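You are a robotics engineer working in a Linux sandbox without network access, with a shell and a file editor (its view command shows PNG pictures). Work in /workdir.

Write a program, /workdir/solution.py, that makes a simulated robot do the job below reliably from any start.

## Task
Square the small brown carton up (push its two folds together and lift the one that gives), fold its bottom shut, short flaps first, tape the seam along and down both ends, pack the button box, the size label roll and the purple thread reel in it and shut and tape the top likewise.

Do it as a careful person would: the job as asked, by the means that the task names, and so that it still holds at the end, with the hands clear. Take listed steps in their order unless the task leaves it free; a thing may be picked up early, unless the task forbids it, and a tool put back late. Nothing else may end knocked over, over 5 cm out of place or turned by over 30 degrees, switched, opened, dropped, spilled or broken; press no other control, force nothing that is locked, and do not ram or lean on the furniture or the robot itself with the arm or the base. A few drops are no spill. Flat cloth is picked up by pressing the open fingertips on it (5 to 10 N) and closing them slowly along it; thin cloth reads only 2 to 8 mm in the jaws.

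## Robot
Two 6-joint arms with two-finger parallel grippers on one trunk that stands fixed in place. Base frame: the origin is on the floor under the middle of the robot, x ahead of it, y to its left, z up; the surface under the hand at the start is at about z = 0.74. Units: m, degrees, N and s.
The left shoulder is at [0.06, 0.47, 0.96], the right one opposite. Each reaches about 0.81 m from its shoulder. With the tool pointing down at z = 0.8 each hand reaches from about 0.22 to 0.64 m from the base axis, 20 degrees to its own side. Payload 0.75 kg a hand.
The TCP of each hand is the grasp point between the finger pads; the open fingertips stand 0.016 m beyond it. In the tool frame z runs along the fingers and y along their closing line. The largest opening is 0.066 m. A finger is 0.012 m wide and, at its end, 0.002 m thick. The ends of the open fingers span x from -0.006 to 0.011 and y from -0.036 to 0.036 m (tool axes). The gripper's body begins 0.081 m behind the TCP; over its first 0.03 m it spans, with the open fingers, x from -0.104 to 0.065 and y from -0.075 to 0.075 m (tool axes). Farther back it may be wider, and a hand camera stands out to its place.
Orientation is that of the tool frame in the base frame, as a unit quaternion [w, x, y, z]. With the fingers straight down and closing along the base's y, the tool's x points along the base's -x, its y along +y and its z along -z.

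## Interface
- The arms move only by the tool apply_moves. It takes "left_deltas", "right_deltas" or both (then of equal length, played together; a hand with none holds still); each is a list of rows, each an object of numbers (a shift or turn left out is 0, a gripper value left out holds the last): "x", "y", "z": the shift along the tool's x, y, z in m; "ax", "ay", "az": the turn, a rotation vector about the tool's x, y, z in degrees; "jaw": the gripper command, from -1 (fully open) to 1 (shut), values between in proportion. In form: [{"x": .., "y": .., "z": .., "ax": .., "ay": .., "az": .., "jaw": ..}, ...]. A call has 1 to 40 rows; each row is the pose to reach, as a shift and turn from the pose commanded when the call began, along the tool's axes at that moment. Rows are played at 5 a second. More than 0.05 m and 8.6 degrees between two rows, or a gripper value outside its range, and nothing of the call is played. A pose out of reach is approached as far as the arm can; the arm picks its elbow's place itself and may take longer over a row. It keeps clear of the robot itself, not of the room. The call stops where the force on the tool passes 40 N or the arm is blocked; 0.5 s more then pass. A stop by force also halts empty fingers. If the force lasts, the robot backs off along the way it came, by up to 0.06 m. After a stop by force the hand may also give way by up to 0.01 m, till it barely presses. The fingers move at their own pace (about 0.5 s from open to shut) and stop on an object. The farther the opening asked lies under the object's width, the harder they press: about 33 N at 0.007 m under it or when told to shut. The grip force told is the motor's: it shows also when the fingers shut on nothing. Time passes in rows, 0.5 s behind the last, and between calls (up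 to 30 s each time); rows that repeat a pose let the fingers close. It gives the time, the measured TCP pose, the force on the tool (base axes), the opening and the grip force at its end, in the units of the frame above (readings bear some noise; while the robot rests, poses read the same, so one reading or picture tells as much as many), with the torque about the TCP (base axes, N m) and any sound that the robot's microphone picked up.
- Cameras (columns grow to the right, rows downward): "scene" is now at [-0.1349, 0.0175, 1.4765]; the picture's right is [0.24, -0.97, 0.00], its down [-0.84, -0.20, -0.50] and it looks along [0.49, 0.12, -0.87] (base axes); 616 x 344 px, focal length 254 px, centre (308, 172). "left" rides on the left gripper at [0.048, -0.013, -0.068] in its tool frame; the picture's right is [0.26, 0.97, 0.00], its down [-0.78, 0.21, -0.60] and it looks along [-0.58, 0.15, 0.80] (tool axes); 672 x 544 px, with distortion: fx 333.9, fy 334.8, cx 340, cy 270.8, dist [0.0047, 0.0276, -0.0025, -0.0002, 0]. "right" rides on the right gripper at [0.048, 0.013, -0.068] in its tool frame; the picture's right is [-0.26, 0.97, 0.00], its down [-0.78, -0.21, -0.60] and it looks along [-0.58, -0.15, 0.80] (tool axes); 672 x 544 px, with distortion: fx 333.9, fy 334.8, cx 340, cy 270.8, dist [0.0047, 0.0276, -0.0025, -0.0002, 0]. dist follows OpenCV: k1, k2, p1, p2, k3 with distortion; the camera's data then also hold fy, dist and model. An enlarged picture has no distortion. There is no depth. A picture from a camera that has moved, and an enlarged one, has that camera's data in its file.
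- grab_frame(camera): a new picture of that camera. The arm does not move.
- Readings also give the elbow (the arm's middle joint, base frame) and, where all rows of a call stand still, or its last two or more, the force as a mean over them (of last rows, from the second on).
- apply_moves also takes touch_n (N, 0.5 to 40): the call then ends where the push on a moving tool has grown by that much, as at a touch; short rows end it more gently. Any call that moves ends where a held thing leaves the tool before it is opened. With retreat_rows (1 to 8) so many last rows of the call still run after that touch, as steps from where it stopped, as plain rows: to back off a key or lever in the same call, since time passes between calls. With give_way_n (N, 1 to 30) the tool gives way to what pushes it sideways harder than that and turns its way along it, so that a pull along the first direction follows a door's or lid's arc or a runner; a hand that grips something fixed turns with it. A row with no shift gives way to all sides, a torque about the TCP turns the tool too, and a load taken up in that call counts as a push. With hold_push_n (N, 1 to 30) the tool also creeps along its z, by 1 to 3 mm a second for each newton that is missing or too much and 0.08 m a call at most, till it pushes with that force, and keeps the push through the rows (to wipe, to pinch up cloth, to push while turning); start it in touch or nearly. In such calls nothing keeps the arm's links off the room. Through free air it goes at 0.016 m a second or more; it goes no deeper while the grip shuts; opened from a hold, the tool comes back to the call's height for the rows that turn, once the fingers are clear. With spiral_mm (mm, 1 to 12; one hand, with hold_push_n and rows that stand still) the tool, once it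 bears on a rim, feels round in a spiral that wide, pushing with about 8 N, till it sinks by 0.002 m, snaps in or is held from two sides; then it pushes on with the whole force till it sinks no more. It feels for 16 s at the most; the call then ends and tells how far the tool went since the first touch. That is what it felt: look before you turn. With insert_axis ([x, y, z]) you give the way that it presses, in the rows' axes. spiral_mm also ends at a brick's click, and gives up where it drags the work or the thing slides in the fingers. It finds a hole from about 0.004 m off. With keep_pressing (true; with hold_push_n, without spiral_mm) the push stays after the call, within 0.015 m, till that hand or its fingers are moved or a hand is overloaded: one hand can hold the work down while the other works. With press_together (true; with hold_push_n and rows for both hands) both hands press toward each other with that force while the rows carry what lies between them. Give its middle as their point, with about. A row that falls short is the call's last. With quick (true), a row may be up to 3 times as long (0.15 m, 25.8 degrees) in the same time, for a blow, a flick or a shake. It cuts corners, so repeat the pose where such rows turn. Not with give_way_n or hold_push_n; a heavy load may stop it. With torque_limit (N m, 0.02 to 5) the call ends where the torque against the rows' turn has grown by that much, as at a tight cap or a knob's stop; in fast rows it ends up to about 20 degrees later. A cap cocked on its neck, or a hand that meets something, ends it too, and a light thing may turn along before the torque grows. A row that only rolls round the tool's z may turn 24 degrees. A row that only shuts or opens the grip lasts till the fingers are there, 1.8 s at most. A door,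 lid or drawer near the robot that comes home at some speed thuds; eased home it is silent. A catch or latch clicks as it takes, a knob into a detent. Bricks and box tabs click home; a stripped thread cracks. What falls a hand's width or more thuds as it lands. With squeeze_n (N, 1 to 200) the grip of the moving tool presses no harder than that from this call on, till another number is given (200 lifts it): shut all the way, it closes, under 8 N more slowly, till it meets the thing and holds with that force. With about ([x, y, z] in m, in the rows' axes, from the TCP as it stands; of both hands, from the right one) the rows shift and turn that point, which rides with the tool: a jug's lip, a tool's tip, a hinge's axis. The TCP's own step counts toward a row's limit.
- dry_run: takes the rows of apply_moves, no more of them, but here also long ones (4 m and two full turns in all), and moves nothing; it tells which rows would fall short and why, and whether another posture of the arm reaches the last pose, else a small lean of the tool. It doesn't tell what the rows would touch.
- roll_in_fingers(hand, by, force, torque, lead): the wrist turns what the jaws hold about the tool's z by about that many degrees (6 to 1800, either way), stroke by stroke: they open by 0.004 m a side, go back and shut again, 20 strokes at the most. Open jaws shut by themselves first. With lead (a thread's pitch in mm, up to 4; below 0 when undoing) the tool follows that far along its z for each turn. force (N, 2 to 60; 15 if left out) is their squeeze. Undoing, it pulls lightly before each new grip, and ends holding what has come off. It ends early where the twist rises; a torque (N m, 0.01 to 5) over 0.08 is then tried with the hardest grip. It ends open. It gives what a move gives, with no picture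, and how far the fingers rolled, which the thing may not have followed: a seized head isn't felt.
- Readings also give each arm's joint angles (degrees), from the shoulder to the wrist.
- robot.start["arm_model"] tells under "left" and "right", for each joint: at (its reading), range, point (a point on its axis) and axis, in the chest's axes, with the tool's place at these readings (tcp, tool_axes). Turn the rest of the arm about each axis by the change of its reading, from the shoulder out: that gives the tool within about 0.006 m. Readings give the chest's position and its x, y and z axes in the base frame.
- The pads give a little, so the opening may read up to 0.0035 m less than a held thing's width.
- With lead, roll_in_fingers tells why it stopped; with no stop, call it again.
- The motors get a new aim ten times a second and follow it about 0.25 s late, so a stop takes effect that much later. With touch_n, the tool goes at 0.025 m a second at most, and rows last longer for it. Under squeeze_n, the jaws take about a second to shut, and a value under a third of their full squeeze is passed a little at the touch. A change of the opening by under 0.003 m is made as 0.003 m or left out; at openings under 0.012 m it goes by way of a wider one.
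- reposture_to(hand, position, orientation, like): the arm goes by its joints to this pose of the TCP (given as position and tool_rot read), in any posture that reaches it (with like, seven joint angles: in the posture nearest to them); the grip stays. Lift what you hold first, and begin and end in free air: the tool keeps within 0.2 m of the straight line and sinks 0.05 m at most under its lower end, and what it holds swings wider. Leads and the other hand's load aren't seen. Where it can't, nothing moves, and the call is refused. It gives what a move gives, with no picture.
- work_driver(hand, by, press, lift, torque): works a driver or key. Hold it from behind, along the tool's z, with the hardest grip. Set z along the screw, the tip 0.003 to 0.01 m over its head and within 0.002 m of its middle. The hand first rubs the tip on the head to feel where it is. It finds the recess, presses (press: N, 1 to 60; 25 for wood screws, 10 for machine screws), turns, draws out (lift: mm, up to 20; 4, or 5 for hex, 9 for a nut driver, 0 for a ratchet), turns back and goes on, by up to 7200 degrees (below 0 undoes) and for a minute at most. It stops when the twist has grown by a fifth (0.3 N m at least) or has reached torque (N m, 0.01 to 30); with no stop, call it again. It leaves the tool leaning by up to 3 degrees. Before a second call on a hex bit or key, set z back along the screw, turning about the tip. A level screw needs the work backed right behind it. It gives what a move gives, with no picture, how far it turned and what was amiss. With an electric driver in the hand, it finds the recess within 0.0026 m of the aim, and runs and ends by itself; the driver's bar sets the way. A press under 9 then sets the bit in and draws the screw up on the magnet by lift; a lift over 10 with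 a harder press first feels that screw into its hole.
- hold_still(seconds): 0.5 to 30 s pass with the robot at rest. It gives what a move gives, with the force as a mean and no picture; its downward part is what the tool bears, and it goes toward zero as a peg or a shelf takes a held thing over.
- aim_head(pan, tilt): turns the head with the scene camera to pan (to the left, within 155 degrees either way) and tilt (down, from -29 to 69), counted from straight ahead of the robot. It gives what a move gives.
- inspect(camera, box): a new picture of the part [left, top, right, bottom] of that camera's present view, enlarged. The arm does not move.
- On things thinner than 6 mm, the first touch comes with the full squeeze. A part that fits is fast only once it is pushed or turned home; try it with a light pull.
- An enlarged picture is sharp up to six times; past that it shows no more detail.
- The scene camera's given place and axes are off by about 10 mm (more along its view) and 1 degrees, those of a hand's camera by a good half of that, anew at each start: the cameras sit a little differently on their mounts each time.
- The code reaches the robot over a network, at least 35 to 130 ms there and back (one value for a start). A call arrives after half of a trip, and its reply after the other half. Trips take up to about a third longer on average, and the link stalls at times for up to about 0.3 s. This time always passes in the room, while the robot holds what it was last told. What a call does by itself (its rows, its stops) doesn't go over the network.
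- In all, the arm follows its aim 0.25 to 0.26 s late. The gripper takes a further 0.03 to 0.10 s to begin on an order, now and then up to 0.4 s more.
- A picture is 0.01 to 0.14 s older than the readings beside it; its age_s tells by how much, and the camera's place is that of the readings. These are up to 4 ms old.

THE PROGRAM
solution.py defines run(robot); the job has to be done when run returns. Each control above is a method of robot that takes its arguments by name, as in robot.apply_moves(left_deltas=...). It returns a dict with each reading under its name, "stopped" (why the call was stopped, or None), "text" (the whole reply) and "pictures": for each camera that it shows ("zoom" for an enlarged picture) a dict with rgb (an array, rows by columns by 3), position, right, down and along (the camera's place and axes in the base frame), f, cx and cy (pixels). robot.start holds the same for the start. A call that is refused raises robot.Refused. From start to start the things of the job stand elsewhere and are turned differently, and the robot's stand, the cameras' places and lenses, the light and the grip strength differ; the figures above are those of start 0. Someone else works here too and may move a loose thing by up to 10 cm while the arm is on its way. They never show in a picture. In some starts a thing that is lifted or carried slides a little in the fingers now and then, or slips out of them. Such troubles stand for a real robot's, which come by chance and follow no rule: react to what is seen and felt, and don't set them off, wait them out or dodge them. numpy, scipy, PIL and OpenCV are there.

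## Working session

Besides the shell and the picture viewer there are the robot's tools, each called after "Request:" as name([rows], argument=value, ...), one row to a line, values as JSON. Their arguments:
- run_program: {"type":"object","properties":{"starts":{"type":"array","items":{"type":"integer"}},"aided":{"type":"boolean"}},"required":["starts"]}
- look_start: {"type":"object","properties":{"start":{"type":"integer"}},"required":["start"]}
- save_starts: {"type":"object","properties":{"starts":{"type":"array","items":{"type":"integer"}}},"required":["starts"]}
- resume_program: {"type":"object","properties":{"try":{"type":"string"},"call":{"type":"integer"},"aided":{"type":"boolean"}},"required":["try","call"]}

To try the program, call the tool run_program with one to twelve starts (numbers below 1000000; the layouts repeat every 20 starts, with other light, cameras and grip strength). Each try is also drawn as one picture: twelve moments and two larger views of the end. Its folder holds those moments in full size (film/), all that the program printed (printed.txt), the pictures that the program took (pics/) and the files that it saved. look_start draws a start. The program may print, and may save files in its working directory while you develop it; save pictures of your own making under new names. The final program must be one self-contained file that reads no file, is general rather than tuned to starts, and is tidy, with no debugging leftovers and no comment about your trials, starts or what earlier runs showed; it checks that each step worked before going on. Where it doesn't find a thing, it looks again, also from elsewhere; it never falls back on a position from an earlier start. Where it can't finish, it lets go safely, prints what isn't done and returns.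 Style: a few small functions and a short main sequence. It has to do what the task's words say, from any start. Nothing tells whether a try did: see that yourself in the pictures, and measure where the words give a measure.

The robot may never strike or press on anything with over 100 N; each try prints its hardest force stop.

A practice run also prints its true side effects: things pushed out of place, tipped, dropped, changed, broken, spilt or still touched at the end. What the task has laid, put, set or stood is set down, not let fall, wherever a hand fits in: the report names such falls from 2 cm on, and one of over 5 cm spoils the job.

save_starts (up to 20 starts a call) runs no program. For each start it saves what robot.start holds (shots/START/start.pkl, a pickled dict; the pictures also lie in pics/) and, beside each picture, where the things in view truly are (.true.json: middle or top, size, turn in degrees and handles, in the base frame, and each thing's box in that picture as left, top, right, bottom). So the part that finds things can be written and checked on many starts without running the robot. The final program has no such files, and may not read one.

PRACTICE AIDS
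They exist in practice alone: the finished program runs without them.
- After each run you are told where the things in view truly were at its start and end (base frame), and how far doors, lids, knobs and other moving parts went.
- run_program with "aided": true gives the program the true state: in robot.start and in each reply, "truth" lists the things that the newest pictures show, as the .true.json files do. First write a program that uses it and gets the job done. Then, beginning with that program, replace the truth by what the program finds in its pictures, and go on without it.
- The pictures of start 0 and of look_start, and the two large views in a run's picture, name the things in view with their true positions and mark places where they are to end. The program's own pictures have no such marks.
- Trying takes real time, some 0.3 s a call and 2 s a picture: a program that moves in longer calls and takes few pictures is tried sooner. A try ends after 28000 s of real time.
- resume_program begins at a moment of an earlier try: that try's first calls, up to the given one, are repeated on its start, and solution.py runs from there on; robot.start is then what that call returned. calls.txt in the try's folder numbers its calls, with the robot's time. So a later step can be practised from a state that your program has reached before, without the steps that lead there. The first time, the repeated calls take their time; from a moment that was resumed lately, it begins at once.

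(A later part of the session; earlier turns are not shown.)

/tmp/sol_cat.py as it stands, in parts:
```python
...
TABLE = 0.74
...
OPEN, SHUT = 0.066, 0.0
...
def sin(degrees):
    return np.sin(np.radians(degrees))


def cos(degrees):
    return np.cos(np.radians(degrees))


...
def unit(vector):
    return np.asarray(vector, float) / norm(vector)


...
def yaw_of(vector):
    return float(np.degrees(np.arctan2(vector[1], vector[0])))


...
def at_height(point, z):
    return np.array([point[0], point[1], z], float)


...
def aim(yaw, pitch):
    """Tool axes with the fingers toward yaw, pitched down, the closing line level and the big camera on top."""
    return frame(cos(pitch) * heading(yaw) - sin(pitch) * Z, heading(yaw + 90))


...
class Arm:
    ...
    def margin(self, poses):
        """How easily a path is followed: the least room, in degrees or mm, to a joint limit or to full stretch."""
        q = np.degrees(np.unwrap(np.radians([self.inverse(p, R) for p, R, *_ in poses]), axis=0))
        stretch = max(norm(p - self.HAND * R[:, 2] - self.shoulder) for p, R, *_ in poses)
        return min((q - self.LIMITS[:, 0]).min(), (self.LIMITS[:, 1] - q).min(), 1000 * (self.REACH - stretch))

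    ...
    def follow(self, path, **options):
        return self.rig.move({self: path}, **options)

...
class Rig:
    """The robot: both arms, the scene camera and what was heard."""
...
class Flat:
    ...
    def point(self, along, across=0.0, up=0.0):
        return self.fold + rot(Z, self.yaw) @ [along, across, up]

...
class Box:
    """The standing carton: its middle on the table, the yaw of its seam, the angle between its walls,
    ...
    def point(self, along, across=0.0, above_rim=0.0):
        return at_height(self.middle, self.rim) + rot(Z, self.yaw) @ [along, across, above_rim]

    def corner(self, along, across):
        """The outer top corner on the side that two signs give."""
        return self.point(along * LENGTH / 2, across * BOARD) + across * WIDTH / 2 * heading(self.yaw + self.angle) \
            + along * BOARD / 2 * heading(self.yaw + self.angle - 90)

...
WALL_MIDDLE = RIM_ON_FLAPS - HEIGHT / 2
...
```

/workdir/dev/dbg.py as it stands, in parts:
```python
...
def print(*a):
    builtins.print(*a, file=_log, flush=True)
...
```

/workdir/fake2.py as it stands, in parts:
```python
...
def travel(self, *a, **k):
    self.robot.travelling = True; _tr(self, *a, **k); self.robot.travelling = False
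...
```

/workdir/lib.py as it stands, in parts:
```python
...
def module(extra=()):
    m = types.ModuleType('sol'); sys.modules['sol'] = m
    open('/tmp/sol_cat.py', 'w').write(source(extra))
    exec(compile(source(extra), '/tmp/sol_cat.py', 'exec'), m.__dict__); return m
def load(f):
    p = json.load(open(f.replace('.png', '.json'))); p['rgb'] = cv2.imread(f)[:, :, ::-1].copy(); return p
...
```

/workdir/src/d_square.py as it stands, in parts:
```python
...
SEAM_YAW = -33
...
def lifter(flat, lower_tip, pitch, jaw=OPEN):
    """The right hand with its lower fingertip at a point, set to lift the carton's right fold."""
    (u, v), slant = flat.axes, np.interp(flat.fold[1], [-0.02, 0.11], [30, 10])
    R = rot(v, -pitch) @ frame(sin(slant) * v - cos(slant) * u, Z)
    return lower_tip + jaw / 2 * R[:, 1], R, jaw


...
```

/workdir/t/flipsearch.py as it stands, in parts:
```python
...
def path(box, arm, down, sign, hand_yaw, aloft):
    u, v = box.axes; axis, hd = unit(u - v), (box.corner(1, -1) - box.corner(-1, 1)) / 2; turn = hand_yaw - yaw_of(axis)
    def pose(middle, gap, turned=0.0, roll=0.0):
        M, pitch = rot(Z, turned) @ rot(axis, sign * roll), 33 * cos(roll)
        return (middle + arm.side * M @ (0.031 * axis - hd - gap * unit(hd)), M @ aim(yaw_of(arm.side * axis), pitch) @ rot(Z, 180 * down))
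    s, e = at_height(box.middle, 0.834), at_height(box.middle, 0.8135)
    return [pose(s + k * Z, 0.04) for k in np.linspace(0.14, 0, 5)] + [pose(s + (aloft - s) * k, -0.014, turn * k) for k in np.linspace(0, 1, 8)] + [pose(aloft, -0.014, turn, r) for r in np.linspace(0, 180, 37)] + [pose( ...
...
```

```bash
cd /workdir; cat src/d_square.py src/e_shut.py
```

```text
# ---------------------------------------------------------------- squaring up

SEAM_YAW = -33
WALL_MIDDLE = RIM_ON_FLAPS - HEIGHT / 2


def pin(flat, height):
    """The left hand's pose just short of the ledge by which the lower board sticks out."""
    v = flat.axes[1]
    return flat.point(0.108, -EDGE - 0.007, height), rot(v, -28) @ frame(sin(27) * v - cos(27) * Z, v)


def flat_place(rig, flat):
    """The nearest place where the flat carton lies clear of the deck and the gun and in both hands' reach."""
    y = np.clip(flat.fold[1], max(-0.075, rig.gun.middle[1] + 0.445), 0.13)
    least_x = 0.41 - rig.left.deck_room(*pin(Flat(np.array([0.41, y, TABLE]), -90), 0.01))
    return Flat(np.array([np.clip(flat.point(0.16)[0], least_x + 0.004, 0.48), y, TABLE]), -90)


def drag_into_reach(rig):
    """Drags the flat carton under pressed fingertips to where both hands can get at it."""
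    for _ in range(5):
        flat = see_flat(rig)
        goal = flat_place(rig, flat)
        if norm(goal.fold - flat.fold) < 0.015 and abs(goal.yaw - flat.yaw) < 5 and rig.left.deck_room(*pin(flat, 0.01)) > 0:
            return
        (start, R), end = path = [(f.point(0.15, 0, 0.008), aim(f.yaw + 90, 90)) for f in (flat, goal)]
        arm = max((rig.right, rig.left), key=lambda a: a.margin(path))
        rig.travel({arm: (start + 0.07 * Z, R, OPEN)})
        arm.move(start + 0.015 * Z)
        rig.settle(arm)
        arm.follow(path, step=0.005, turn=1.5)
        arm.shift((end[0] - arm.where()) * [1, 1, 0], step=0.003)
        arm.shift(0.03 * Z, step=0.005)
        rig.park(arm)
    raise Failed('the carton could not be brought into reach')


def lifter(flat, lower_tip, pitch, jaw=OPEN):
    """The right hand with its lower fingertip at a point, set to lift the carton's right fold."""
    (u, v), slant = flat.axes, np.interp(flat.fold[1], [-0.02, 0.11], [30, 10])
    R = rot(v, -pitch) @ frame(sin(slant) * v - cos(slant) * u, Z)
    return lower_tip + jaw / 2 * R[:, 1], R, jaw


def lifter_arc(flat, angles):
    """The right hand's way round the crease between the two lower walls."""
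    radii, pitches = np.interp(angles, [0, 60], [0.112, 0.092]), np.interp(angles, [5, 30], [60, 30])
    return [lifter(flat, flat.point(LENGTH + r * cos(a), -0.02, r * sin(a)), pitch) for a, r, pitch in zip(angles, radii, pitches)]


def lift_fold(rig, flat, pin_height):
    """The left hand pins the lower board by the ledge that sticks out; the right pushes its fold in and up."""
    left, right, (u, v) = rig.left, rig.right, flat.axes
    ready = {left: (*pin(flat, pin_height), SHUT), right: lifter(flat, flat.point(LENGTH + WIDTH + 0.016, -0.015, 0.003), 60)}
    rig.travel({arm: (p + 0.12 * Z + 0.02 * v, R, jaw) for arm, (p, R, jaw) in ready.items()})
    rig.move({arm: [(p + 0.012 * Z + 0.003 * v,), (p,)] for arm, (p, _, _) in ready.items()}, step=0.02)
    rig.settle(left, right, within=0.001)
    left.follow([(left.p + 0.016 * v,), (left.p + 0.019 * v - 0.014 * Z,)], step=0.002)
    right.follow([(right.p - 0.002 * Z,), (right.p - 0.028 * u - 0.002 * Z,)], step=0.004)
    right.follow(lifter_arc(flat, np.linspace(0, 56, 20)))
    view = rig.look(flat.point(0.16, 0, 0.05), 0.3)
    votes = view.votes(view.card & ~view.tape)
    fits = [fit_flat(view, replace(flat, opening=opening, tilt=tilt), lifted=True) for opening, tilt in ((42, 0), (2, 15), (2, 0))]
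    opened = max(fits, key=lambda fit: view.support(fit.solids(), votes))
    right.follow([lifter(flat, flat.point(LENGTH + 0.1 * cos(a), -0.02, 0.1 * sin(a)), 30) for a in np.linspace(56, 16, 13)])
    left.follow([(left.p + 0.022 * Z - 0.012 * v,), (left.p + 0.12 * Z - 0.016 * v,)], step=0.008)
    rig.park(left)
    return opened


def stand_up(rig, flat):
    """With the lower finger under the right fold: pinches it, and stands the carton on its top flaps."""
    arm, (u, v) = rig.right, flat.axes
    tips = [flat.point(0.288 * cos(a), 0, 0.288 * sin(a)) for a in np.linspace(6, 26, 10)]
    arm.follow([lifter(flat, tip, 28) for tip in tips] + [lifter(flat, tips[-1], 28, jaw) for jaw in np.linspace(0.06, 0, 8)])
    if arm.reading('width') < 0.003:
        return False
    fold = np.array([min(flat.fold[0], rig.back - 0.145), flat.fold[1] - 0.02, TABLE])
    p, R, _ = lifter(flat, fold + 0.288 * u + 0.18 * Z, 0, SHUT)
    arm.move(p, R, step=0.015, turn=4)
    arm.move(R=rot(u, -90) @ R)
    arm.follow([(at_height(p, WALL_MIDDLE + 0.01),), (at_height(p, WALL_MIDDLE - 0.004),)], step=0.007)
    held = arm.reading('width') > 0.003
    arm.grip(OPEN, slowly=True)
    arm.shift(0.05 * u + 0.01 * Z, step=0.01)
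    rig.park(arm)
    if held:
        rig.carton = Box(fold + 0.157 * u, flat.yaw - 5, angle=12)
    return held


def open_and_stand(rig):
    for pin_height in (0.0095, 0.007, 0.012, 0.0095, 0.0055):
        drag_into_reach(rig)
        flat = lift_fold(rig, rig.carton, pin_height)
        if flat.opening > 25 and stand_up(rig, flat):
            return
        rig.right.shift(0.06 * flat.axes[0] + 0.02 * Z, step=0.01)
        rig.park(rig.right)
    raise Failed('the carton would not open')


def overbend(rig, box, angle):
    """Pushes the two folds together, with the flanks of the shut fingers, till the walls stand at an angle."""
    arms, folds = (rig.left, rig.right), [at_height(box.corner(k, k), WALL_MIDDLE) for k in (-1, 1)]
    line = unit(folds[1] - folds[0])
    flanks = {arm: np.array([0, -0.012 * arm.side, -0.025]) for arm in arms}

    def push(by, share=0.5, **options):
        rig.move({rig.left: [(rig.left.p + share * by * line,)], rig.right: [(rig.right.p - (1 - share) * by * line,)]}, **options)

    def excess():
        diagonal = norm(LENGTH * X + WIDTH * heading(angle)) + BOARD
        return norm(rig.left.where(flanks[rig.left]) - rig.right.where(flanks[rig.right])) - diagonal

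    turns = {arm: aim(yaw_of(line) + 90 - 45 * arm.side, 36) for arm in arms}
    rig.travel({arm: (fold - turns[arm] @ flanks[arm] - 0.025 * arm.side * line + 0.13 * Z, turns[arm], SHUT)
                for arm, fold in zip(arms, folds)})
    rig.move({arm: [(arm.p - 0.13 * Z,)] for arm in arms}, step=0.02)
    rig.settle(*arms)
    push(0.05, step=0.004)
    push(excess(), share=0.15, step=0.004)
    for _ in range(3):
        push(np.clip(excess(), 0, 0.02), step=0.002)
    rig.wait(30)
    push(-0.14, step=0.004)
    rig.carton = Box(at_height((rig.left.p + rig.right.p) / 2, TABLE), yaw_of(line) - 35)
    rig.park(*arms, clear=1.0)


def square_up(rig):
    angle = 131
    for _ in range(4):
        box = see_box(rig)
        if box.angle > 86:
            return
        overbend(rig, box, angle)
        angle += 4
    raise Failed('the carton would not stay square')


def carrying_paths(box, middle, turn):
    """The ways in which a hand that pinches one of the upright flaps can shift and turn the carton."""
    stages = [replace(box, middle=box.middle + k * (middle - box.middle), yaw=box.yaw + k * turn) for k in np.linspace(0, 1, 9)]
    for side, flip, lean in product(((1, 0), (-1, 0), (0, 1), (0, -1)), (1, -1), (0, -25, 25)):
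        walls = [stage.wall(*side) for stage in stages]
        yield [(hinge + 0.03 * Z, rot(inward, lean) @ frame(-Z, flip * inward)) for hinge, inward in walls]


def work_spot(rig):
    """Where the carton is folded and taped: in the left hand's reach, off the leaflet, and beside the goods if may be."""
    x = np.clip(rig.back - 0.21, 0.375, 0.41)
    beside_goods = min([thing.middle[1] - 0.17 for thing in rig.goods], default=0)
    return np.array([x, np.clip(beside_goods, 0.7 * x - 0.418, -0.11), TABLE])


def set_in_place(rig):
    """Turns the carton, by an upright flap, so that its seam runs as the tape gun needs it."""
    arm, spot = rig.right, work_spot(rig)
    for _ in range(4):
        box = see_box(rig)
        turn = wrap(SEAM_YAW - box.yaw, 180)
        if norm(spot - box.middle) < 0.015 and abs(turn) < 5:
            rig.carton = replace(box, yaw=SEAM_YAW - turn)
            return
        turns = [turn] + [turn - 180 * np.sign(turn)] * int(abs(turn) > 70)
        turn, path = max(((t, path) for t in turns for path in carrying_paths(box, spot, t)),
                         key=lambda way: min(arm.margin(way[1]), 25) + 40 * -way[1][0][1][2, 2])
        (p, R), end = path[0], path[-1][0]
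        rig.travel({arm: (p + 0.08 * Z, R, 0.05)})
        arm.move(p, step=0.012)
        rig.settle(arm)
        arm.grip(SHUT, slowly=True)
        arm.follow([(p + 0.005 * Z, R) for p, R in path] + [(end,)], step=0.015, turn=4)
        arm.grip(0.045, slowly=True)
        arm.shift(0.07 * Z, step=0.015)
        rig.carton = replace(box, middle=spot, yaw=box.yaw + turn)
        rig.park(arm)
    raise Failed('the carton could not be turned')


# ---------------------------------------------------------------- folding

def fold_short_flap(rig, side):
    """Bends a short flap in by a pinch, presses it on, and creases it against its wall so that it stays down."""
    arm, box = rig.right, see_box(rig)
    hinge, inward = box.wall(side, 0)
    hinge, axis = hinge + 0.015 * box.axes[1], np.cross(Z, inward)
    upright = aim(box.yaw + box.angle, 90)

    def pose(fold, lean, jaw, load):
        outer_tip = hinge + rot(axis, fold) @ (0.043 * Z - 0.0015 * inward) - load * Z
        return outer_tip + rot(axis, lean) @ inward * jaw / 2, rot(axis, lean) @ upright, jaw

    def sweep(first, last, count):
        return [pose(*k) for k in np.linspace(first, last, count)]

    rig.travel({arm: (hinge + 0.1 * Z, upright, 0.045)})
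    arm.move(hinge + 0.043 * Z, step=0.012)
    rig.settle(arm)
    arm.grip(SHUT, slowly=True)
    arm.follow(sweep((0, 0, 0, 0.002), (58, 58, 0, 0.008), 11), step=0.01, turn=6)
    arm.follow(sweep((62, 58, 0.008, 0.008), (75, 52, 0.04, 0.007), 5) + sweep((75, 52, 0.04, 0.007), (115, 0, 0.04, 0.004), 10), step=0.01, turn=6)
    arm.shift(0.06 * Z, step=0.008)
    astride = hinge + 0.012 * inward
    arm.move(astride + 0.045 * Z, jaw=OPEN)
    rig.settle(arm)
    arm.move(astride - 0.034 * Z, step=0.008)
    rig.settle(arm)
    arm.grip(0.03, slowly=True)
    rig.wait(30)
    arm.grip(0.05, slowly=True)
    arm.shift(0.07 * Z, step=0.004)
    short_flaps = list(box.short_flaps)
    short_flaps[(side + 1) // 2] = 90
    rig.carton = replace(box, short_flaps=tuple(short_flaps))
    rig.park(arm, clear=box.rim + FLAP + 0.03)


def fold_short_flaps(rig):
    for side in (-1, 1):
        fold_short_flap(rig, side)


def fold_long_flaps(rig):
    """Both hands fold the long flaps in together, a little past level."""
    box = see_box(rig)
    turns = {rig.left: aim(-92, 24), rig.right: aim(box.yaw + 90, 50)}

    def pose(arm, fold):
        hinge, inward = box.wall(0, arm.side)
        return hinge + rot(np.cross(Z, inward), fold) @ (0.05 * Z - 0.005 * inward), turns[arm], SHUT

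    rig.travel({arm: (pose(arm, -35)[0] + 0.07 * Z, R, SHUT) for arm, R in turns.items()})
    rig.move({arm: [pose(arm, -35)] for arm in turns}, step=0.015)
    rig.settle(*turns)
    rig.move({arm: [pose(arm, fold) for fold in np.linspace(-35, 105, 26)] for arm in turns})
    rig.wait(15)
    rig.move({arm: [(arm.p + 0.08 * Z,)] for arm in turns}, step=0.005)
    rig.carton = replace(box, long_flaps=(60, 60))
    rig.park(*turns)


# ---------------------------------------------------------------- taping

GUN_GRIP = np.array([0.0583, 0, 0.0107]), frame(sin(40) * X - cos(40) * Z, -Y)
ROLLER = GUN_GRIP[1].T @ (np.array([0.2345, -0.031, 0.029]) - GUN_GRIP[0])
GUN_HULL = (np.vstack([cylinder(0.051, (0, 0.058), 0.128, 0.028), cylinder(0.0125, (0, 0.058), 0.2345, -0.031),
                       cuboid((-0.06,), (-0.011, 0.011), (0.011, 0.047))]) - GUN_GRIP[0]) @ GUN_GRIP[1]


def gun_grip(gun):
    return gun.point(*GUN_GRIP[0]), rot(Z, gun.yaw) @ GUN_GRIP[1]


def gun_pose(box, along, above_rim, pitch):
    """The hand's pose that puts the gun's roller at a place on the seam's line, with the gun pitched down."""
    u, v = box.axes
    nose = cos(pitch) * u - sin(pitch) * Z
    R = np.column_stack([nose, np.cross(-v, nose), -v]) @ GUN_GRIP[1]
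    return box.point(along, 0, above_rim) - R @ ROLLER, R


def gun_aloft(rig):
    """The pose by way of which the gun is carried to the carton and back."""
    return gun_pose(Box(np.array([0.45, rig.gun.middle[1] + 0.03, TABLE]), SEAM_YAW), 0, 0.04, 65)


def take_gun(rig):
    arm = rig.right
    locate(rig, rig.gun)
    p, R = gun_grip(rig.gun)
    rig.travel({arm: (p + 0.08 * Z, R, OPEN)})
    arm.move(p, step=0.012)
    rig.settle(arm)
    arm.grip(SHUT, slowly=True)
    arm.hull = np.vstack([HAND_HULL, GUN_HULL])
    arm.move(p + 0.08 * Z, step=0.012)
    if not 0.016 < arm.reading('width') < 0.028:
        raise Failed('the tape gun was not picked up')
    rig.travel({arm: gun_aloft(rig)})


def put_gun_back(rig):
    arm = rig.right
    p, R = gun_grip(rig.gun)
    arm.move(*gun_aloft(rig))
    rig.travel({arm: (p + 0.08 * Z, R)})
    arm.move(p + 0.03 * Z, step=0.015)
    rig.settle(arm)
    arm.move(p, step=0.004)
    arm.grip(OPEN, slowly=True)
    arm.hull = HAND_HULL
    arm.shift(0.08 * Z, step=0.015)
    rig.park(arm, clear=0)


def hold_down(rig, tip, R, jaw):
    """Presses the left fingertips on the carton's top."""
    rig.travel({rig.left: (tip + 0.065 * Z, R, jaw)})
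    rig.settle(rig.left)
    rig.left.move(tip - 0.022 * Z, step=0.004)


def let_up(rig):
    rig.left.shift(0.07 * Z, step=0.005)
    rig.left.shift(0.12 * heading(115))


def tape_seam(rig):
    arm, box = rig.right, see_box(rig, free_flaps=True)

    def roll(*places, step=0.004):
        arm.follow([gun_pose(box, *place) for place in places], step=step, turn=2.5)

    hold_down(rig, box.point(-0.055, 0, 0.006), aim(-80, 38), OPEN)
    box = rig.carton = replace(box, long_flaps=(90, 90))
    arm.move(*gun_pose(box, 0.128, 0.05, 80))
    roll((0.128, -0.048, 85), step=0.012)
    rig.settle(arm, point=ROLLER)
    roll((0.09, -0.048, 85))
    roll((0.09, -0.008, 88))
    roll((0.098, 0.014, 90), (0.08, 0.014, 90), (0.06, 0.005, 92))
    roll((-0.01, 0.005, 100))
    let_up(rig)
    roll((-0.005, 0.005, 45))
    hold_down(rig, box.point(0.062, 0.005, 0.006), aim(-92, 24), SHUT)
    roll((-0.102, 0.005, 42))
    roll((-0.108, -0.003, 42), (-0.104, -0.014, 42), (-0.09, -0.02, 42), step=0.003)
    roll((-0.087, -0.033, 42), (-0.087, -0.053, 42))
    roll((-0.112, -0.053, 42), (-0.115, -0.07, 48), (-0.115, -0.07, 58), (-0.118, -0.07, 70))
    let_up(rig)
    rig.park(rig.left, clear=0)
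    roll((-0.14, -0.06, 70), (-0.14, 0.06, 65), step=0.012)


# ---------------------------------------------------------------- turning over

def turn_over(rig):
    """Takes the carton between the open jaws of both hands, by two opposite corners, and rolls it over."""
    box, arms = see_box(rig), (rig.left, rig.right)
    u, v = box.axes
    axis, half_diagonal = unit(u - v), (box.corner(1, -1) - box.corner(-1, 1)) / 2
    turn = -80 - yaw_of(axis)

    def poses(middle, gap, turned=0.0, roll=0.0):
        M, pitch = rot(Z, turned) @ rot(axis, roll), 37 * cos(roll)
        return {arm: (middle + arm.side * M @ ((0.033 - 0.006 * abs(sin(pitch))) * axis - half_diagonal - gap * unit(half_diagonal)),
                      M @ aim(yaw_of(arm.side * axis), pitch) @ rot(Z, 180), OPEN) for arm in arms}

    def go(stages, **options):
        return rig.move({arm: [poses(*stage)[arm] for stage in stages] for arm in arms}, **options)

    start, aloft = at_height(box.middle, WALL_MIDDLE - 0.018), np.array([0.42, -0.12, 0.95])
    end = at_height(box.middle, RIM_ON_BOTTOM - HEIGHT / 2 + 0.018)
    rig.travel(poses(start + 0.14 * Z, 0.04))
    go([(start, 0.04)], step=0.015)
    rig.settle(*arms)
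    go([(start, -0.014)], step=0.004)
    go([(start + 0.09 * Z, -0.014), (aloft, -0.014, turn)], step=0.01)
    go([(aloft, -0.014, turn, roll) for roll in np.linspace(0, 180, 38)])
    go([(end + 0.09 * Z, -0.014, turn, 180), (end - 0.004 * Z, -0.014, turn, 180)], step=0.006)
    go([(end, 0.045, turn, 180)], step=0.005)
    rig.carton = Box(box.middle, box.yaw + turn - 90, 180 - box.angle, RIM_ON_BOTTOM)
    rig.park(*arms)
```

```bash
cd /workdir; cat dev/zdbg.py dev/x2.py; cat fake2.py; cat lib.py; cat lg.sh zs.sh
```

```text
# ================= debug layer
import builtins, pickle, base64, zlib, os, traceback, time
np.set_printoptions(suppress=True, linewidth=200, precision=3)
_log = open('log.txt', 'w'); _rd = open('reads.pkl', 'wb'); _T = {}; G = [None]
def log(*a): builtins.print(*a, file=_log, flush=True)
def mm(v): return '(' + ' '.join('%d' % round(1000 * x) for x in v) + ')'
_call = Rig.call
def _logged(self, name, **kw):
    try: r = _call(self, name, **kw)
    except self.robot.Refused as e:
        log('  REFUSED', name, str(e)[:200]); raise
    self.n = getattr(self, 'n', 0) + 1
    new = {t['name'].replace('small brown carton', 'c').strip(): t for t in (r.get('truth') or [])}; _T.update(new)
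    pickle.dump((self.n, {k: v for k, v in r.items() if k not in ('pictures', 'arm_model')}, dict(_T), name, self.camera_error, self.colour_gain, self.left.offsets.copy(), self.right.offsets.copy()), _rd); _rd.flush()
    if r.get('heard'): log('  #%d heard' % self.n, r['heard'])
    if r.get('stopped') and 'as was asked' not in r['text']: log('  #%d STOP' % self.n, str(r['stopped'])[:120])
    if 'out of reach' in r.get('text', ''): log('  #%d SHORT' % self.n, [l for l in r['text'].split('\n') if 'out of reach' in l][0][:200])
    return r
Rig.call = _logged
def show(tag, *arms):
    rig = G[0]; s = '#%d %s' % (rig.n, tag)
    for a in arms:
        s += ' |%s %s e%s F%s w%.1f' % (a.name[0].upper(), mm(a.where()), mm(a.where() - a.p), mm(np.array(a.reading('ft_force')) / 1000), 1000 * a.reading('width'))
    log(s)
def tr():
    c = _T.get('c')
    if not c: return
    s = 'true %s yaw %s tilt %s z %s;' % (mm(c['centre']), c['yaw'], c['tilt'], c['foot_top_z'])
    s += ' '.join('%s=%s' % (''.join(w[0] if w not in ('back', 'bottom') else w[:2] for w in k.split()[1:]), v['now']) for k, v in sorted(_T.items()) if 'now' in v and k.startswith('c ') and abs(v['now']) > 0.5)
    log('    ', s)
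def true_box():
    c = np.array(_T['c']['centre']); b = np.array(_T['c back wall']['centre'])
    return (c + b) / 2, _T['c']['yaw'], _T['c left wall']['now']
def snap(point=None, half=0.28):
    rig = G[0]; c = rig.carton
    rig.look(point if point is not None else (c.point(0.16, 0, 0.04) if isinstance(c, Flat) else c.point(0)), half); tr()
def checkpoint(rig, k):
    d = {key: v for key, v in vars(rig).items() if key not in ('robot', 'last', 'left', 'right')}
    d['scene'] = dict(rig.scene, rgb=np.zeros((344, 616, 3), np.uint8))
    def plain(v):
        if isinstance(v, list): return [plain(x) for x in v]
        return ('@', type(v).__name__, {a: plain(b) for a, b in vars(v).items()}) if hasattr(v, '__dataclass_fields__') else v
    arms = [{key: v for key, v in vars(a).items() if key != 'rig'} for a in (rig.left, rig.right)]
    blob = base64.b64encode(zlib.compress(pickle.dumps(({key: plain(v) for key, v in d.items()}, arms, dict(_T))))).decode()
    with open('ck.txt', 'a') as f: f.write('%s %d %s\n' % (k, rig.n, blob))
def begin(robot):
    rig = G[0] = Rig(robot); rig.n = 0
    if 'RESUME' not in globals(): return rig, 0
    d, arms, T = pickle.loads(zlib.decompress(base64.b64decode(RESUME[1]))); _T.update(T)
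    def rich(v):
        if isinstance(v, list): return [rich(x) for x in v]
        if isinstance(v, tuple) and len(v) == 3 and isinstance(v[0], str) and v[0] == '@':
            o = object.__new__(globals()[v[1]]); vars(o).update({a: rich(b) for a, b in v[2].items()}); return o
        return v
    vars(rig).update({k: rich(v) for k, v in d.items()})
    for a, s in zip((rig.left, rig.right), arms): vars(a).update(s)
    return rig, RESUME[0]
def run_steps(robot, steps):
    rig, first = begin(robot)
    try:
        for k, step in enumerate(steps):
            if k < first: continue
            checkpoint(rig, k); log('== %d %s #%d t=%.0f' % (k, step.__name__, rig.n, rig.last['clock']))
            step(rig); tr()
        checkpoint(rig, len(steps)); log('== end #%d t=%.0f' % (rig.n, rig.last['clock']))
    except Exception:
        log(traceback.format_exc()[-900:]); tr()
    rig.wait(0.5)
def watch(name, after):
    f = globals()[name]
    def g(*a, **k):
        r = f(*a, **k); after(r, *a, **k); return r
    g.__name__ = name; globals()[name] = g
def _flat(r, *a, **k):
    if 'c' in _T: log('    flat', mm(r.point(0.095)[:2]), 'yaw %.1f' % r.yaw, 'err', mm((r.point(0.095) - _T['c']['centre'])[:2]), '%.1f' % (r.yaw - _T['c']['yaw']))
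watch('see_flat', _flat)
watch('fit_calibration', lambda r, rig, *a: log('    cal', r.count(rig.left), r.count(rig.right), mm(rig.camera_error[:3]), np.degrees(rig.camera_error[3:]).round(1), 'L', rig.left.offsets.round(1), 'R', rig.right.offsets.round(1)) if a[1] < 0.02 else 0)
_N = {'the thread reel': 'purple thread reel', 'the label roll': 'size label roll', 'the button box': 'button box', 'the tape gun': 'red tape gun'}
def _thing(r, rig, th):
    t = _T.get(_N[th.name])
    log('    %s %s %.0f' % (th.name, mm(th.middle[:2]), th.yaw), 'err ' + mm((th.middle - (t['handles'][0] if 'handles' in t else t['centre']))[:2]) if t else '')
watch('locate', _thing)
TEST = [survey, calibrate, find_everything, open_and_stand, square_up, set_in_place, fold_short_flaps, fold_long_flaps, take_gun, tape_seam, put_gun_back, turn_over,
        set_in_place, fold_short_flaps, fold_long_flaps, take_gun, tape_seam, put_gun_back]
def run(robot): run_steps(robot, TEST)
"""kinematic stand-in over all layouts: python3 fake2.py [dev/x.py] [layouts]; vision is replaced by what the program expects"""
import sys, os; sys.path.insert(0, '/workdir'); from lib import *
os.makedirs('/tmp/fake', exist_ok=True); extra = [os.path.abspath(sys.argv[1])]; os.chdir('/tmp/fake')
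S = module(['/workdir/dev/zdbg.py'] + extra); globals().update({k: v for k, v in vars(S).items() if not k.startswith('__')})
LAY = '''434,-113,-102|364,104|465,52|444,179|399;378,-118,-87|283,24|378,90|532,101|349;354,-58,-89|325,137|445,86|485,166|349;347,-129,-100|437,130|311,56|454,20|349;355,-106,-96|285,63|390,70|518,94|349;392,-161,-92|299,-1|407,67|492,35|349;477,-115,-90|369,50|498,131|507,40|449;427,35,-90|323,178|447,230|593,256|399;353,-155,-84|515,116|369,71|497,21|349;392,-7,-91|338,154|476,189|550,195|399;377,-115,-90|303,113|464,99|543,99|349;477,-15,-90|450,182|542,146|683,195|449;387,-248,-98|328,20|367,-63|520,-57|399;361,-241,-73|572,3|294,-40|391,-43|349;404,-177,-103|343,44|458,54|453,-20|399;343,-106,-102|306,78|432,63|486,164|349;361,-126,-87|302,139|324,35|397,42|349;471,-98,-100|361,68|539,69|444,61|399;418,-84,-91|326,103|444,68|444,143|399;477,-15,-90|383,146|491,146|589,133|449'''.split(';')
def truth_of(n):
    T = {}
    for f in glob.glob('/workdir/shots/%d/pics/*.true.json' % n): T.update({t['name']: t for t in json.load(open(f))['things']})
    return T
FIRST = [i for i, l in enumerate(source().split('\n')) if '-- squaring up' in l][0]
class Robot:
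    class Refused(Exception): pass
    def __init__(s, n):
        s.start = pickle.load(open('/workdir/shots/%d/start.pkl' % n, 'rb')); s.s = dict(s.start); s.issues = {}; s.step = ''; s.t = 0
    def note(s, what, value):
        f = sys._getframe()
        names = []
        while f and (f.f_code.co_filename != '/tmp/sol_cat.py' or f.f_lineno < FIRST or f.f_code.co_name in ('_logged', 'go', 'roll', 'push')):
            names.append(f.f_code.co_name); f = f.f_back
        k = (s.step, what + ('@%s%d' % ('P' if 'park' in names else 'T' if 'travel' in names else '', f.f_lineno) if f else '')); s.issues[k] = min(s.issues.get(k, 1e9), value)
    def reply(s): return dict(s.s, text='', stopped=None, clock=s.t, pictures={k: s.start['pictures']['scene'] for k in ('scene', 'zoom')})
    def put(s, a, p, R, jaw=None, like=None):
        h = a.name; tip = p + 0.016 * R[:, 2]; q0 = np.delete(like if like is not None else s.s[h + '_joint angles'], 2); q = a.inverse(tip, R, q0)
        x, y, z, w = Rotation.from_matrix(R).as_quat()
        s.s[h + '_position'], s.s[h + '_tool_rot'], s.s[h + '_joint angles'] = list(p), [w, x, y, z], list(np.insert(q, 2, 0)); s.cmd[h] = p, R
        if jaw is not None: s.s[h + '_width'] = max(0.033 * (1 - jaw), s.held)
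        m = np.minimum(q - [-180, -106, 0, -180, -107, -180], [180, 72, 180, 180, 128, 180] - q); H = h[0].upper()
        if m.min() < 3: s.note(H + ' q%d' % (m.argmin() + 1), m.min())
        if abs(q[4]) < 8: s.note(H + ' q5~0', abs(q[4]))
        if like is None and np.abs(q - q0).max() > 25: s.note(H + ' jump', -np.abs(q - q0).max())
        r = 1000 * (0.602 - norm(a.p - a.HAND * a.R[:, 2] - a.shoulder))
        if r < 0: s.note(H + ' reach', r)
        P = tip + a.hull @ R.T; d = 1000 * np.maximum(P[:, 0] - 0.173, P[:, 2] - 0.843).min()
        if d < 3: s.note(H + ' deck', d)
        d = 1000 * ((s.rig.back - P[:, 0]) * 0.866 + (P[:, 2] - 0.74) * 0.5)[(P[:, 2] < 0.98) & (P[:, 1] > s.leaf[0])].min(initial=1)
        if d < 8: s.note(H + ' leaflet', d)
        L = np.vstack([a.hull[:20], (a.hull[4:12][:, None] + a.hull[None, 4:12]).reshape(-1, 3) / 2, cuboid((-.02, .02), (-.014 - a.jaw / 2, .014 + a.jaw / 2), (-0.04,))]); P = tip + L @ R.T
        if P[4:, 2].min() < 0.745: s.note(H + ' table', 1000 * (P[4:, 2].min() - 0.74))
        g = s.rig.gun; b = s.rig.carton
        if isinstance(b, Box) and s.travelling:
            Q = (np.vstack([P, tip + a.hull[20:] @ R.T]) - b.point(0)) @ rot(Z, b.yaw); top = FLAP * max(cos(min(b.long_flaps)), cos(min(b.short_flaps)))
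            d = 1000 * np.max([np.abs(Q[:, 0]) - 0.097, np.abs(Q[:, 1]) - 0.068, Q[:, 2] - top], 0).min()
            if d < 12 and b.angle > 60: s.note(H + ' BOX', d)
        for nm, c, rad, top in [(t.name[4:], t.middle, 0.042 if 'box' in t.name else 0.025, t.height) for t in s.rig.goods] + ([('gun', g.point(0.128, 0.028), 0.051, 0.058)] + [('gun', g.point(k), 0.012, 0.047) for k in np.linspace(-0.05, 0.06, 8)]) * ('gun' not in s.step):
            d = 1000 * np.maximum(np.hypot(*(P - c)[:, :2].T) - rad, P[:, 2] - 0.74 - top).min()
            if d < 6 and 'pack' not in s.step: s.note(H + ' ' + nm, d)
    def apply_moves(s, **kw):
        for a in (s.rig.left, s.rig.right):
            p0, R0 = s.cmd[a.name]; rows = kw.get(a.name + '_deltas', [])
            for r in rows:
                p, R = p0 + R0 @ [r[k] for k in 'xyz'], R0 @ Rotation.from_rotvec(np.radians([r['a' + k] for k in 'xyz'])).as_matrix()
                if norm(p - s.cmd[a.name][0]) > 0.05 or norm(turn_between(R, s.cmd[a.name][1])) > 8.6: s.note('ROW too long', 0)
                s.put(a, p, R, r['jaw'])
            if rows: dt = 0.5 + 0.2 * len(rows)
        s.t += dt; return s.reply()
    def hold_still(s, seconds): s.t += seconds; return s.reply()
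    def reposture_to(s, hand, position, orientation, like): s.put(getattr(s.rig, hand), np.array(position), Rotation.from_quat(np.roll(orientation, -1)).as_matrix(), like=like); return s.reply()
    def __getattr__(s, k): return lambda **kw: s.reply()
_tr = Rig.travel
def travel(self, *a, **k):
    self.robot.travelling = True; _tr(self, *a, **k); self.robot.travelling = False
Rig.travel = travel; Robot.travelling = False
Arm.FRICTION = Arm.FRICTION * 0; Arm.DROOP = Arm.DROOP * 0
n_seen = [0]
def fake_flat(rig):
    f = rig.carton; n_seen[0] += 1
    if n_seen[0] > 1: rig.carton = flat_place(rig, f)
    return rig.carton
S.see_flat = fake_flat; S.see_box = lambda rig, **k: rig.carton; S.locate = lambda *a, **k: None; S.fit_flat = lambda view, guess, **k: replace(guess, opening=42, tilt=0)
_v = {}
Rig.look = lambda self, *a: _v.setdefault(0, None) or _v.__setitem__(0, View(self.scene, self.camera_error, self.colour_gain)) or _v[0]
if hasattr(S, 'fake_patch'): S.fake_patch(S)
ALL = {}
for n in [int(k) for k in sys.argv[2].split(',')] if len(sys.argv) > 2 else range(20):
    r = Robot(n); rig = r.rig = S.G[0] = Rig(r); rig.n = 0; r.cmd = {a.name: a.sent for a in (rig.left, rig.right)}; n_seen[0] = 0
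    f = [np.array(eval(x + ',')) / 1000 for x in LAY[n].split('|')]; T = truth_of(n)
    rig.carton = Flat(at_height(f[0], TABLE) - 0.095 * heading(1000 * f[0][2]), 1000 * f[0][2]); rig.back = max(f[4][0] + 0.17, rig.carton.fold[0] + 0.112); pass
    rig.goods = [button_box(), reel(), label_roll()]; rig.gun = tape_gun(); g = T.get('red tape gun', {'handles': [[f[4][0] - 0.005, f[0][1] - 0.335]], 'yaw': 8})
    for t, p, nm in zip(rig.goods, (f[1], f[3], f[2]), ('button box', 'purple thread reel', 'size label roll')): t.middle, t.yaw = at_height(p, TABLE), T.get(nm, {}).get('yaw', 0)
    rig.gun.middle, rig.gun.yaw = at_height(g['handles'][0], TABLE), g['yaw']
    r.leaf = [rig.gun.middle[1] + 0.14]; r.step = 'park'; r.held = 0; rig.park(rig.left, rig.right)
    for k, step in enumerate(S.TEST):
        if step.__name__ in ('survey', 'calibrate', 'find_everything'): continue
        r.step = '%d%s' % (k, step.__name__); r.held = 0.02 if 'gun' in r.step or 'tape' in r.step else 0.045 if 'pack' in r.step else 0.005
        try: step(rig)
        except Failed as e: r.note('FAILED ' + str(e), 0)
    for (st, w), v in r.issues.items(): ALL.setdefault((st, w.split('@')[0]), []).append((v, n, w.split('@')[-1]))
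print('t=%d' % r.t)
for (st, w), L in sorted(ALL.items(), key=lambda x: int(''.join(c for c in x[0][0] if c.isdigit()) or 0)):
    if w.endswith('reach'): L = [x for x in L if x[2][0] != 'P']
    if L: print('%-20s %-14s %4.0f lay %d @%s | lays %s lines %s' % (st, w, *min(L), ','.join(map(str, sorted({x[1] for x in L}))), ','.join(sorted({x[2] for x in L}))))
"""offline helpers: loads src/*.py as one module"""
import glob, json, pickle, numpy as np, cv2, types, sys
def source(extra=()):
    return '\n'.join(open(f).read() for f in sorted(glob.glob('/workdir/src/*.py')) + list(extra))
def module(extra=()):
    m = types.ModuleType('sol'); sys.modules['sol'] = m
    open('/tmp/sol_cat.py', 'w').write(source(extra))
    exec(compile(source(extra), '/tmp/sol_cat.py', 'exec'), m.__dict__); return m
def load(f):
    p = json.load(open(f.replace('.png', '.json'))); p['rgb'] = cv2.imread(f)[:, :, ::-1].copy(); return p
def reads(run):
    f = open(run + '/reads.pkl', 'rb'); L = {}
    while True:
        try: x = pickle.load(f)
        except EOFError: return L
        L[x[0]] = x[1:]
def draw(view, solids, colour=(0, 255, 0), im=None):
    im = np.ascontiguousarray(np.asarray(view.picture['rgb'])[:, :, ::-1]) if im is None else im
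    for s in solids: cv2.polylines(im, [cv2.convexHull((16 * view.project(s)).astype(np.int32))], True, colour, 1, cv2.LINE_AA, 4)
    return im
def grid(ims, cols, scale=1.0, out='/tmp/m.png'):
    ims = [cv2.resize(i, None, fx=scale, fy=scale, interpolation=cv2.INTER_AREA) for i in ims]
    h = max(i.shape[0] for i in ims); w = max(i.shape[1] for i in ims)
    W = np.zeros((h * ((len(ims) + cols - 1) // cols), w * cols, 3), np.uint8)
    for k, i in enumerate(ims): W[k // cols * h:k // cols * h + i.shape[0], k % cols * w:k % cols * w + i.shape[1]] = i
    cv2.imwrite(out, W)
np.set_printoptions(suppress=True, linewidth=200, precision=4)
#!/bin/bash
d=$(ls -d /workdir/runs/${1:-}* | tail -1); echo $d; uniq $d/log.txt | cut -c1-${2:-200}; tail -20 $d/printed.txt
#!/bin/bash
# montage of the zoom pictures of the last run: cols scale first last [pattern]
d=$(ls -d /workdir/runs/* | tail -1); rm -f /tmp/m.png
python3 /workdir/mont.py $1 $2 $(ls $d/pics/*.png | grep -E "${5:-zoom}" | grep -v /000_ | sed -n "${3:-1},${4:-99}p")
```

```bash
cd /workdir; python3 - <<'E'
import re
s=open('src/d_square.py').read()
old="""    turns = {arm: aim(yaw_of(line) + 90 - 45 * arm.side, 36) for arm in arms}
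"""
new="""    def ease(arm, fold, R):
        return min(12, arm.margin([(fold - R @ flanks[arm] + arm.side * k * line, R) for k in (-0.025, 0.02, 0.06)]))

    turns = {arm: max((aim(yaw_of(line) + 90 - 45 * arm.side, pitch) for pitch in (25, 15, 5)), key=lambda R: ease(arm, fold, R))
             for arm, fold in zip(arms, folds)}
"""
assert old in s
open('src/d_square.py','w').write(s.replace(old,new))
E
python3 fake2.py dev/x2.py
```

```text
t=838
park                 L reach          -4 lay 13 @L reach | lays 13 lines L reach
3open_and_stand      R gun            -5 lay 9 @833 | lays 2,7,9,11,19 lines 816,826,833,835,836
3open_and_stand      L q2              2 lay 12 @809 | lays 12,13 lines 809,817
4square_up           R q6              0 lay 7 @881 | lays 2,7,9 lines 877,879,881
4square_up           L q5~0            3 lay 6 @P883 | lays 6,17 lines 874,P883,T872
4square_up           L q6              0 lay 7 @877 | lays 7,9,11,19 lines 874,876,877,881,P883,T872
4square_up           L q4             -5 lay 9 @879 | lays 7,9,11,19 lines 876,877,879,881
4square_up           R q4             -4 lay 7 @879 | lays 7 lines 877,879,881
8take_gun            R BOX            -4 lay 1 @T1037 | lays 1,3,4,5,6,7,8,10,15,16,17,18 lines T1037
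8take_gun            R q5~0            5 lay 6 @1034 | lays 6,11,19 lines 1030,1034,T1029,T1037
9tape_seam           L reach          -0 lay 6 @1062 | lays 6 lines 1062
10put_gun_back       R q5~0            5 lay 6 @1050 | lays 6,11,19 lines 1045,1050,P1051,T1044
11turn_over          L jump          -38 lay 12 @1117 | lays 0,1,2,3,4,5,6,7,8,9,10,11,12,13,14,15,16,17,18,19 lines 1117
11turn_over          L thread reel     4 lay 13 @1119 | lays 13 lines 1119
14fold_long_flaps    R q5~0            8 lay 2 @993 | lays 2,4,7,9,10,15,18 lines 993,995
15take_gun           R q5~0            5 lay 6 @1034 | lays 6,11,19 lines 1030,1034,T1029,T1037
16tape_seam          L q2             -2 lay 6 @1058 | lays 1,3,5,6,8,12,13,14 lines 1058,1062
17put_gun_back       R q5~0            5 lay 6 @1050 | lays 6,11,19 lines 1045,1050,P1051,T1044
```

```bash
cd /workdir; cat > t/ob.py <<'E'
import sys; sys.path.insert(0,'/workdir'); from lib import *
S=module(); globals().update({k:v for k,v in vars(S).items() if not k.startswith('__')})
class Rb: start=pickle.load(open('/workdir/shots/0/start.pkl','rb'))
rig=Rig(Rb)
for slant,pitch in ((45,25),(45,15),(35,25),(55,25),(55,15)):
  print('slant',slant,'pitch',pitch)
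  for y in (-0.09,-0.05,-0.01,0.03,0.07,0.11):
    s='y%5.2f '%y
    for x in (0.33,0.36,0.39,0.42,0.45):
        box=Box(np.array([x,y-0.157,TABLE]),-95,angle=12)
        folds=[at_height(box.corner(k,k),WALL_MIDDLE) for k in (-1,1)]; line=unit(folds[1]-folds[0])
        for arm,fold in zip((rig.left,rig.right),folds):
            R=aim(yaw_of(line)+90-slant*arm.side,pitch); fl=np.array([0,-0.012*arm.side,-0.025])
            P=[(fold-R@fl+arm.side*k*line+h*Z,R) for k,h in ((-0.025,0.13),(-0.025,0),(0.02,0),(0.05 if arm.side>0 else 0.14,0))]
            s+='%4.0f'%arm.margin(P)
        s+=' |'
    print(s)
E
python3 t/ob.py; for n in 2 7 9 11 19 6 12 13; do python3 - <<E
import json,glob
T={}
for f in glob.glob('/workdir/shots/$n/pics/*.true.json'): T.update({t['name']:t for t in json.load(open(f))['things']})
g=T.get('red tape gun'); print($n, g and (g['handles'], g['yaw']))
E
done
```

```text
slant 45 pitch 25
y-0.09   14  -2 |  11   0 |   8   3 |   5   7 |   3  11 |
y-0.05   13  -3 |  10  -1 |   6   2 |   3   5 |  -0   8 |
y-0.01   13  -5 |   9  -3 |   6  -0 |   3   3 |  -1   6 |
y 0.03    7 -11 |   5  -5 |   3  -3 |   0   0 |  -3   4 |
y 0.07    2 -19 |   0 -13 |  -2  -7 |  -5  -3 | -15   0 |
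y 0.11   -1 -25 |  -3 -20 | -18 -14 | -12  -9 |  -7  -4 |
slant 45 pitch 15
y-0.09   17 -10 |  15  -5 |  14  -2 |  12   1 |  10   4 |
y-0.05   11 -11 |  10  -6 |   8  -2 |   6   0 |   4   3 |
y-0.01    6 -11 |   5  -6 |   3  -3 |   2  -1 |  -0   2 |
y 0.03    2 -11 |   1  -5 |  -0  -4 |  -2  -2 |  -4   0 |
y 0.07   -1 -17 |  -2 -12 |  -3  -7 |  -5  -4 | -12  -2 |
y 0.11   -3 -22 |  -4 -17 | -15 -13 | -11  -8 |  -6  -4 |
slant 35 pitch 25
y-0.09   19  -5 |  18  -4 |  16  -2 |  14  -0 |  11   2 |
y-0.05   25 -15 |  21  -9 |  18  -5 |  15  -3 |  12  -1 |
y-0.01   23 -24 |  20 -18 |  16 -13 |  13  -8 |  10  -4 |
y 0.03   17 -32 |  16 -26 |  15 -21 |  11 -16 |   8 -12 |
y 0.07   11 -39 |  10 -34 |   9 -29 |   8 -25 |   7 -20 |
y 0.11    6  -4 |   5  -4 |   4 -37 |   2 -33 |   1 -29 |
slant 55 pitch 25
y-0.09    3   2 |  -0   6 |  -4  10 |  -7  14 | -43  18 |
y-0.05    3   1 |   1   5 |  -4   9 | -17  13 |  -5  17 |
y-0.01   -0   1 |  -4   4 | -14   8 |  -6  12 |   1  16 |
y 0.03   -4  -0 | -13   3 |  -6   6 |  -0  11 |   6  15 |
y 0.07  -13  -2 |  -6   1 |  -2   5 |   3   9 |   9  14 |
y 0.11   -6  -4 |  -2  -1 |   1   3 |   6   8 |  11  13 |
slant 55 pitch 15
y-0.09    5  -6 |   2  -2 |  -1   2 |  -4   6 | -13  10 |
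y-0.05    1  -6 |  -2  -1 |  -4   2 | -11   6 |  -5   9 |
y-0.01   -2  -6 |  -4  -2 | -11   2 |  -5   5 |  -1   9 |
y 0.03   -4  -6 | -11  -2 |  -6   2 |  -2   5 |   1   8 |
y 0.07  -11  -6 |  -6  -2 |  -3   1 |   0   4 |   3   7 |
y 0.11   -6  -5 |  -3  -3 |  -1  -0 |   2   3 |   5   6 |
2 None
7 None
9 None
11 None
19 None
6 None
12 ([[0.371, -0.583, 0.769]], 5.0)
13 None
```

```bash
cd /workdir; sed -i 's/for slant,pitch in .*/for slant,pitch in ((38,25),(50,28),(45,32),(48,32)):/' t/ob.py; python3 t/ob.py
```

```text
slant 38 pitch 25
y-0.09   20  -4 |  19  -3 |  16  -1 |  14   2 |  11   5 |
y-0.05   21  -9 |  18  -4 |  15  -3 |  11  -0 |   8   2 |
y-0.01   20 -18 |  16 -12 |  13  -6 |  10  -3 |   6  -1 |
y 0.03   14 -26 |  13 -20 |  12 -15 |   8 -10 |   5  -5 |
y 0.07    8 -33 |   7 -28 |   6 -23 |   4 -18 |   2 -13 |
y 0.11    3  -5 |   2 -35 |   1 -31 |  -1 -26 |  -3 -22 |
slant 50 pitch 28
y-0.09    7   2 |   4   5 |   2   9 |   0  13 |  -1  18 |
y-0.05    6   1 |   2   4 |  -1   7 |  -4  11 |  -5  16 |
y-0.01    5  -1 |   1   2 |  -2   6 |  -5  10 | -24  14 |
y 0.03    3  -3 |  -0  -0 |  -4   3 | -16   7 |  -9  12 |
y 0.07   -2  -8 |  -5  -3 | -14   0 |  -7   5 |  -1  10 |
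y 0.11  -19 -15 | -12  -9 |  -6  -3 |  -1   1 |   4   7 |
slant 45 pitch 32
y-0.09   14   2 |  11   5 |   8   9 |   5  13 |   2  18 |
y-0.05   11  -1 |   8   2 |   6   6 |   4  10 |   2  15 |
y-0.01    8  -4 |   5  -1 |   2   3 |   0   7 |  -1  12 |
y 0.03    6 -12 |   2  -5 |  -1  -1 |  -4   3 |  -5   8 |
y 0.07    3 -21 |  -1 -14 |  -4  -8 |  -7  -2 | -21   4 |
y 0.11    0 -30 |  -3 -24 | -21 -17 | -15 -10 |  -7  -3 |
slant 48 pitch 32
y-0.09   11   4 |   8   7 |   5  11 |   2  16 |  -1  21 |
y-0.05    8   1 |   5   5 |   3   9 |   2  14 |  -1  19 |
y-0.01    5  -1 |   2   2 |  -1   6 |  -3  11 |  -2  16 |
y 0.03    2  -5 |  -1  -1 |  -5   3 |  -7   8 | -24  14 |
y 0.07   -0 -14 |  -4  -6 | -23  -1 | -16   4 |  -7  10 |
y 0.11   -3 -22 | -19 -15 | -12  -8 |  -5  -1 |   2   6 |
```

```bash
cd /workdir; python3 - <<'E'
s=open('src/d_square.py').read()
a=s.index("    def ease(arm, fold, R):"); b=s.index("    rig.travel({arm: (fold - turns[arm]")
s=s[:a]+"    turns = {rig.left: aim(yaw_of(line) + 52, 25), rig.right: aim(yaw_of(line) + 138, 30)}\n"+s[b:]
s=s.replace("fold = np.array([min(flat.fold[0], rig.back - 0.145), flat.fold[1] - 0.02, TABLE])","fold = np.array([min(0.41, rig.back - 0.145), min(flat.fold[1] - 0.02, max(rig.gun.middle[1] + 0.37, -0.04)), TABLE])")
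s=s.replace("0.1 * sin(a)), 30) for a in np.linspace(56, 16, 13)])","0.1 * sin(a)), 40 - a / 5) for a in np.linspace(56, 16, 13)])")
s=s.replace("""    tips = [flat.point(0.288 * cos(a), 0, 0.288 * sin(a)) for a in np.linspace(6, 26, 10)]
    arm.follow([lifter(flat, tip, 28) for tip in tips] + [lifter(flat, tips[-1], 28, jaw) for jaw in np.linspace(0.06, 0, 8)])
""","""    stages = [(a, OPEN) for a in np.linspace(6, 26, 10)] + [(26, jaw) for jaw in np.linspace(0.06, 0, 8)]
    arm.follow([lifter(flat, flat.point(0.288 * cos(a), 0, 0.288 * sin(a)), 41 - a / 2, jaw) for a, jaw in stages])
""")
open('src/d_square.py','w').write(s)
s=open('src/e_shut.py').read()
s=s.replace("turn = -80 - yaw_of(axis)","turn = -86 - yaw_of(axis)")
s=s.replace("rig.gun.middle[1] + 0.03, TABLE]), SEAM_YAW), 0, 0.04, 65)","rig.gun.middle[1], TABLE]), SEAM_YAW), 0, 0.05, 65)")
open('src/e_shut.py','w').write(s)
E
python3 fake2.py dev/x2.py
```

```text
t=834
park                 L reach          -4 lay 13 @L reach | lays 13 lines L reach
3open_and_stand      R gun             4 lay 2 @826 | lays 2 lines 826
3open_and_stand      L q2              2 lay 12 @809 | lays 12,13 lines 809,817
8take_gun            R BOX             8 lay 1 @T1033 | lays 1,3,7 lines T1033
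8take_gun            R q5~0            5 lay 6 @1030 | lays 6,11,19 lines 1026,1030,T1025,T1033
9tape_seam           L reach          -0 lay 6 @1058 | lays 6 lines 1058
10put_gun_back       R q5~0            5 lay 6 @1046 | lays 6,11,19 lines 1041,1046,P1047,T1040
11turn_over          L thread reel     4 lay 13 @1115 | lays 13,17 lines 1114,1115
14fold_long_flaps    R q5~0            8 lay 4 @989 | lays 2,4,7,9,10,15,18 lines 989,991
15take_gun           R q5~0            5 lay 6 @1030 | lays 6,11,19 lines 1026,1030,T1025,T1033
16tape_seam          L q2             -2 lay 6 @1054 | lays 1,3,5,6,8,12,13,14 lines 1054,1058
17put_gun_back       R q5~0            5 lay 6 @1046 | lays 6,11,19 lines 1041,1046,P1047,T1040
```

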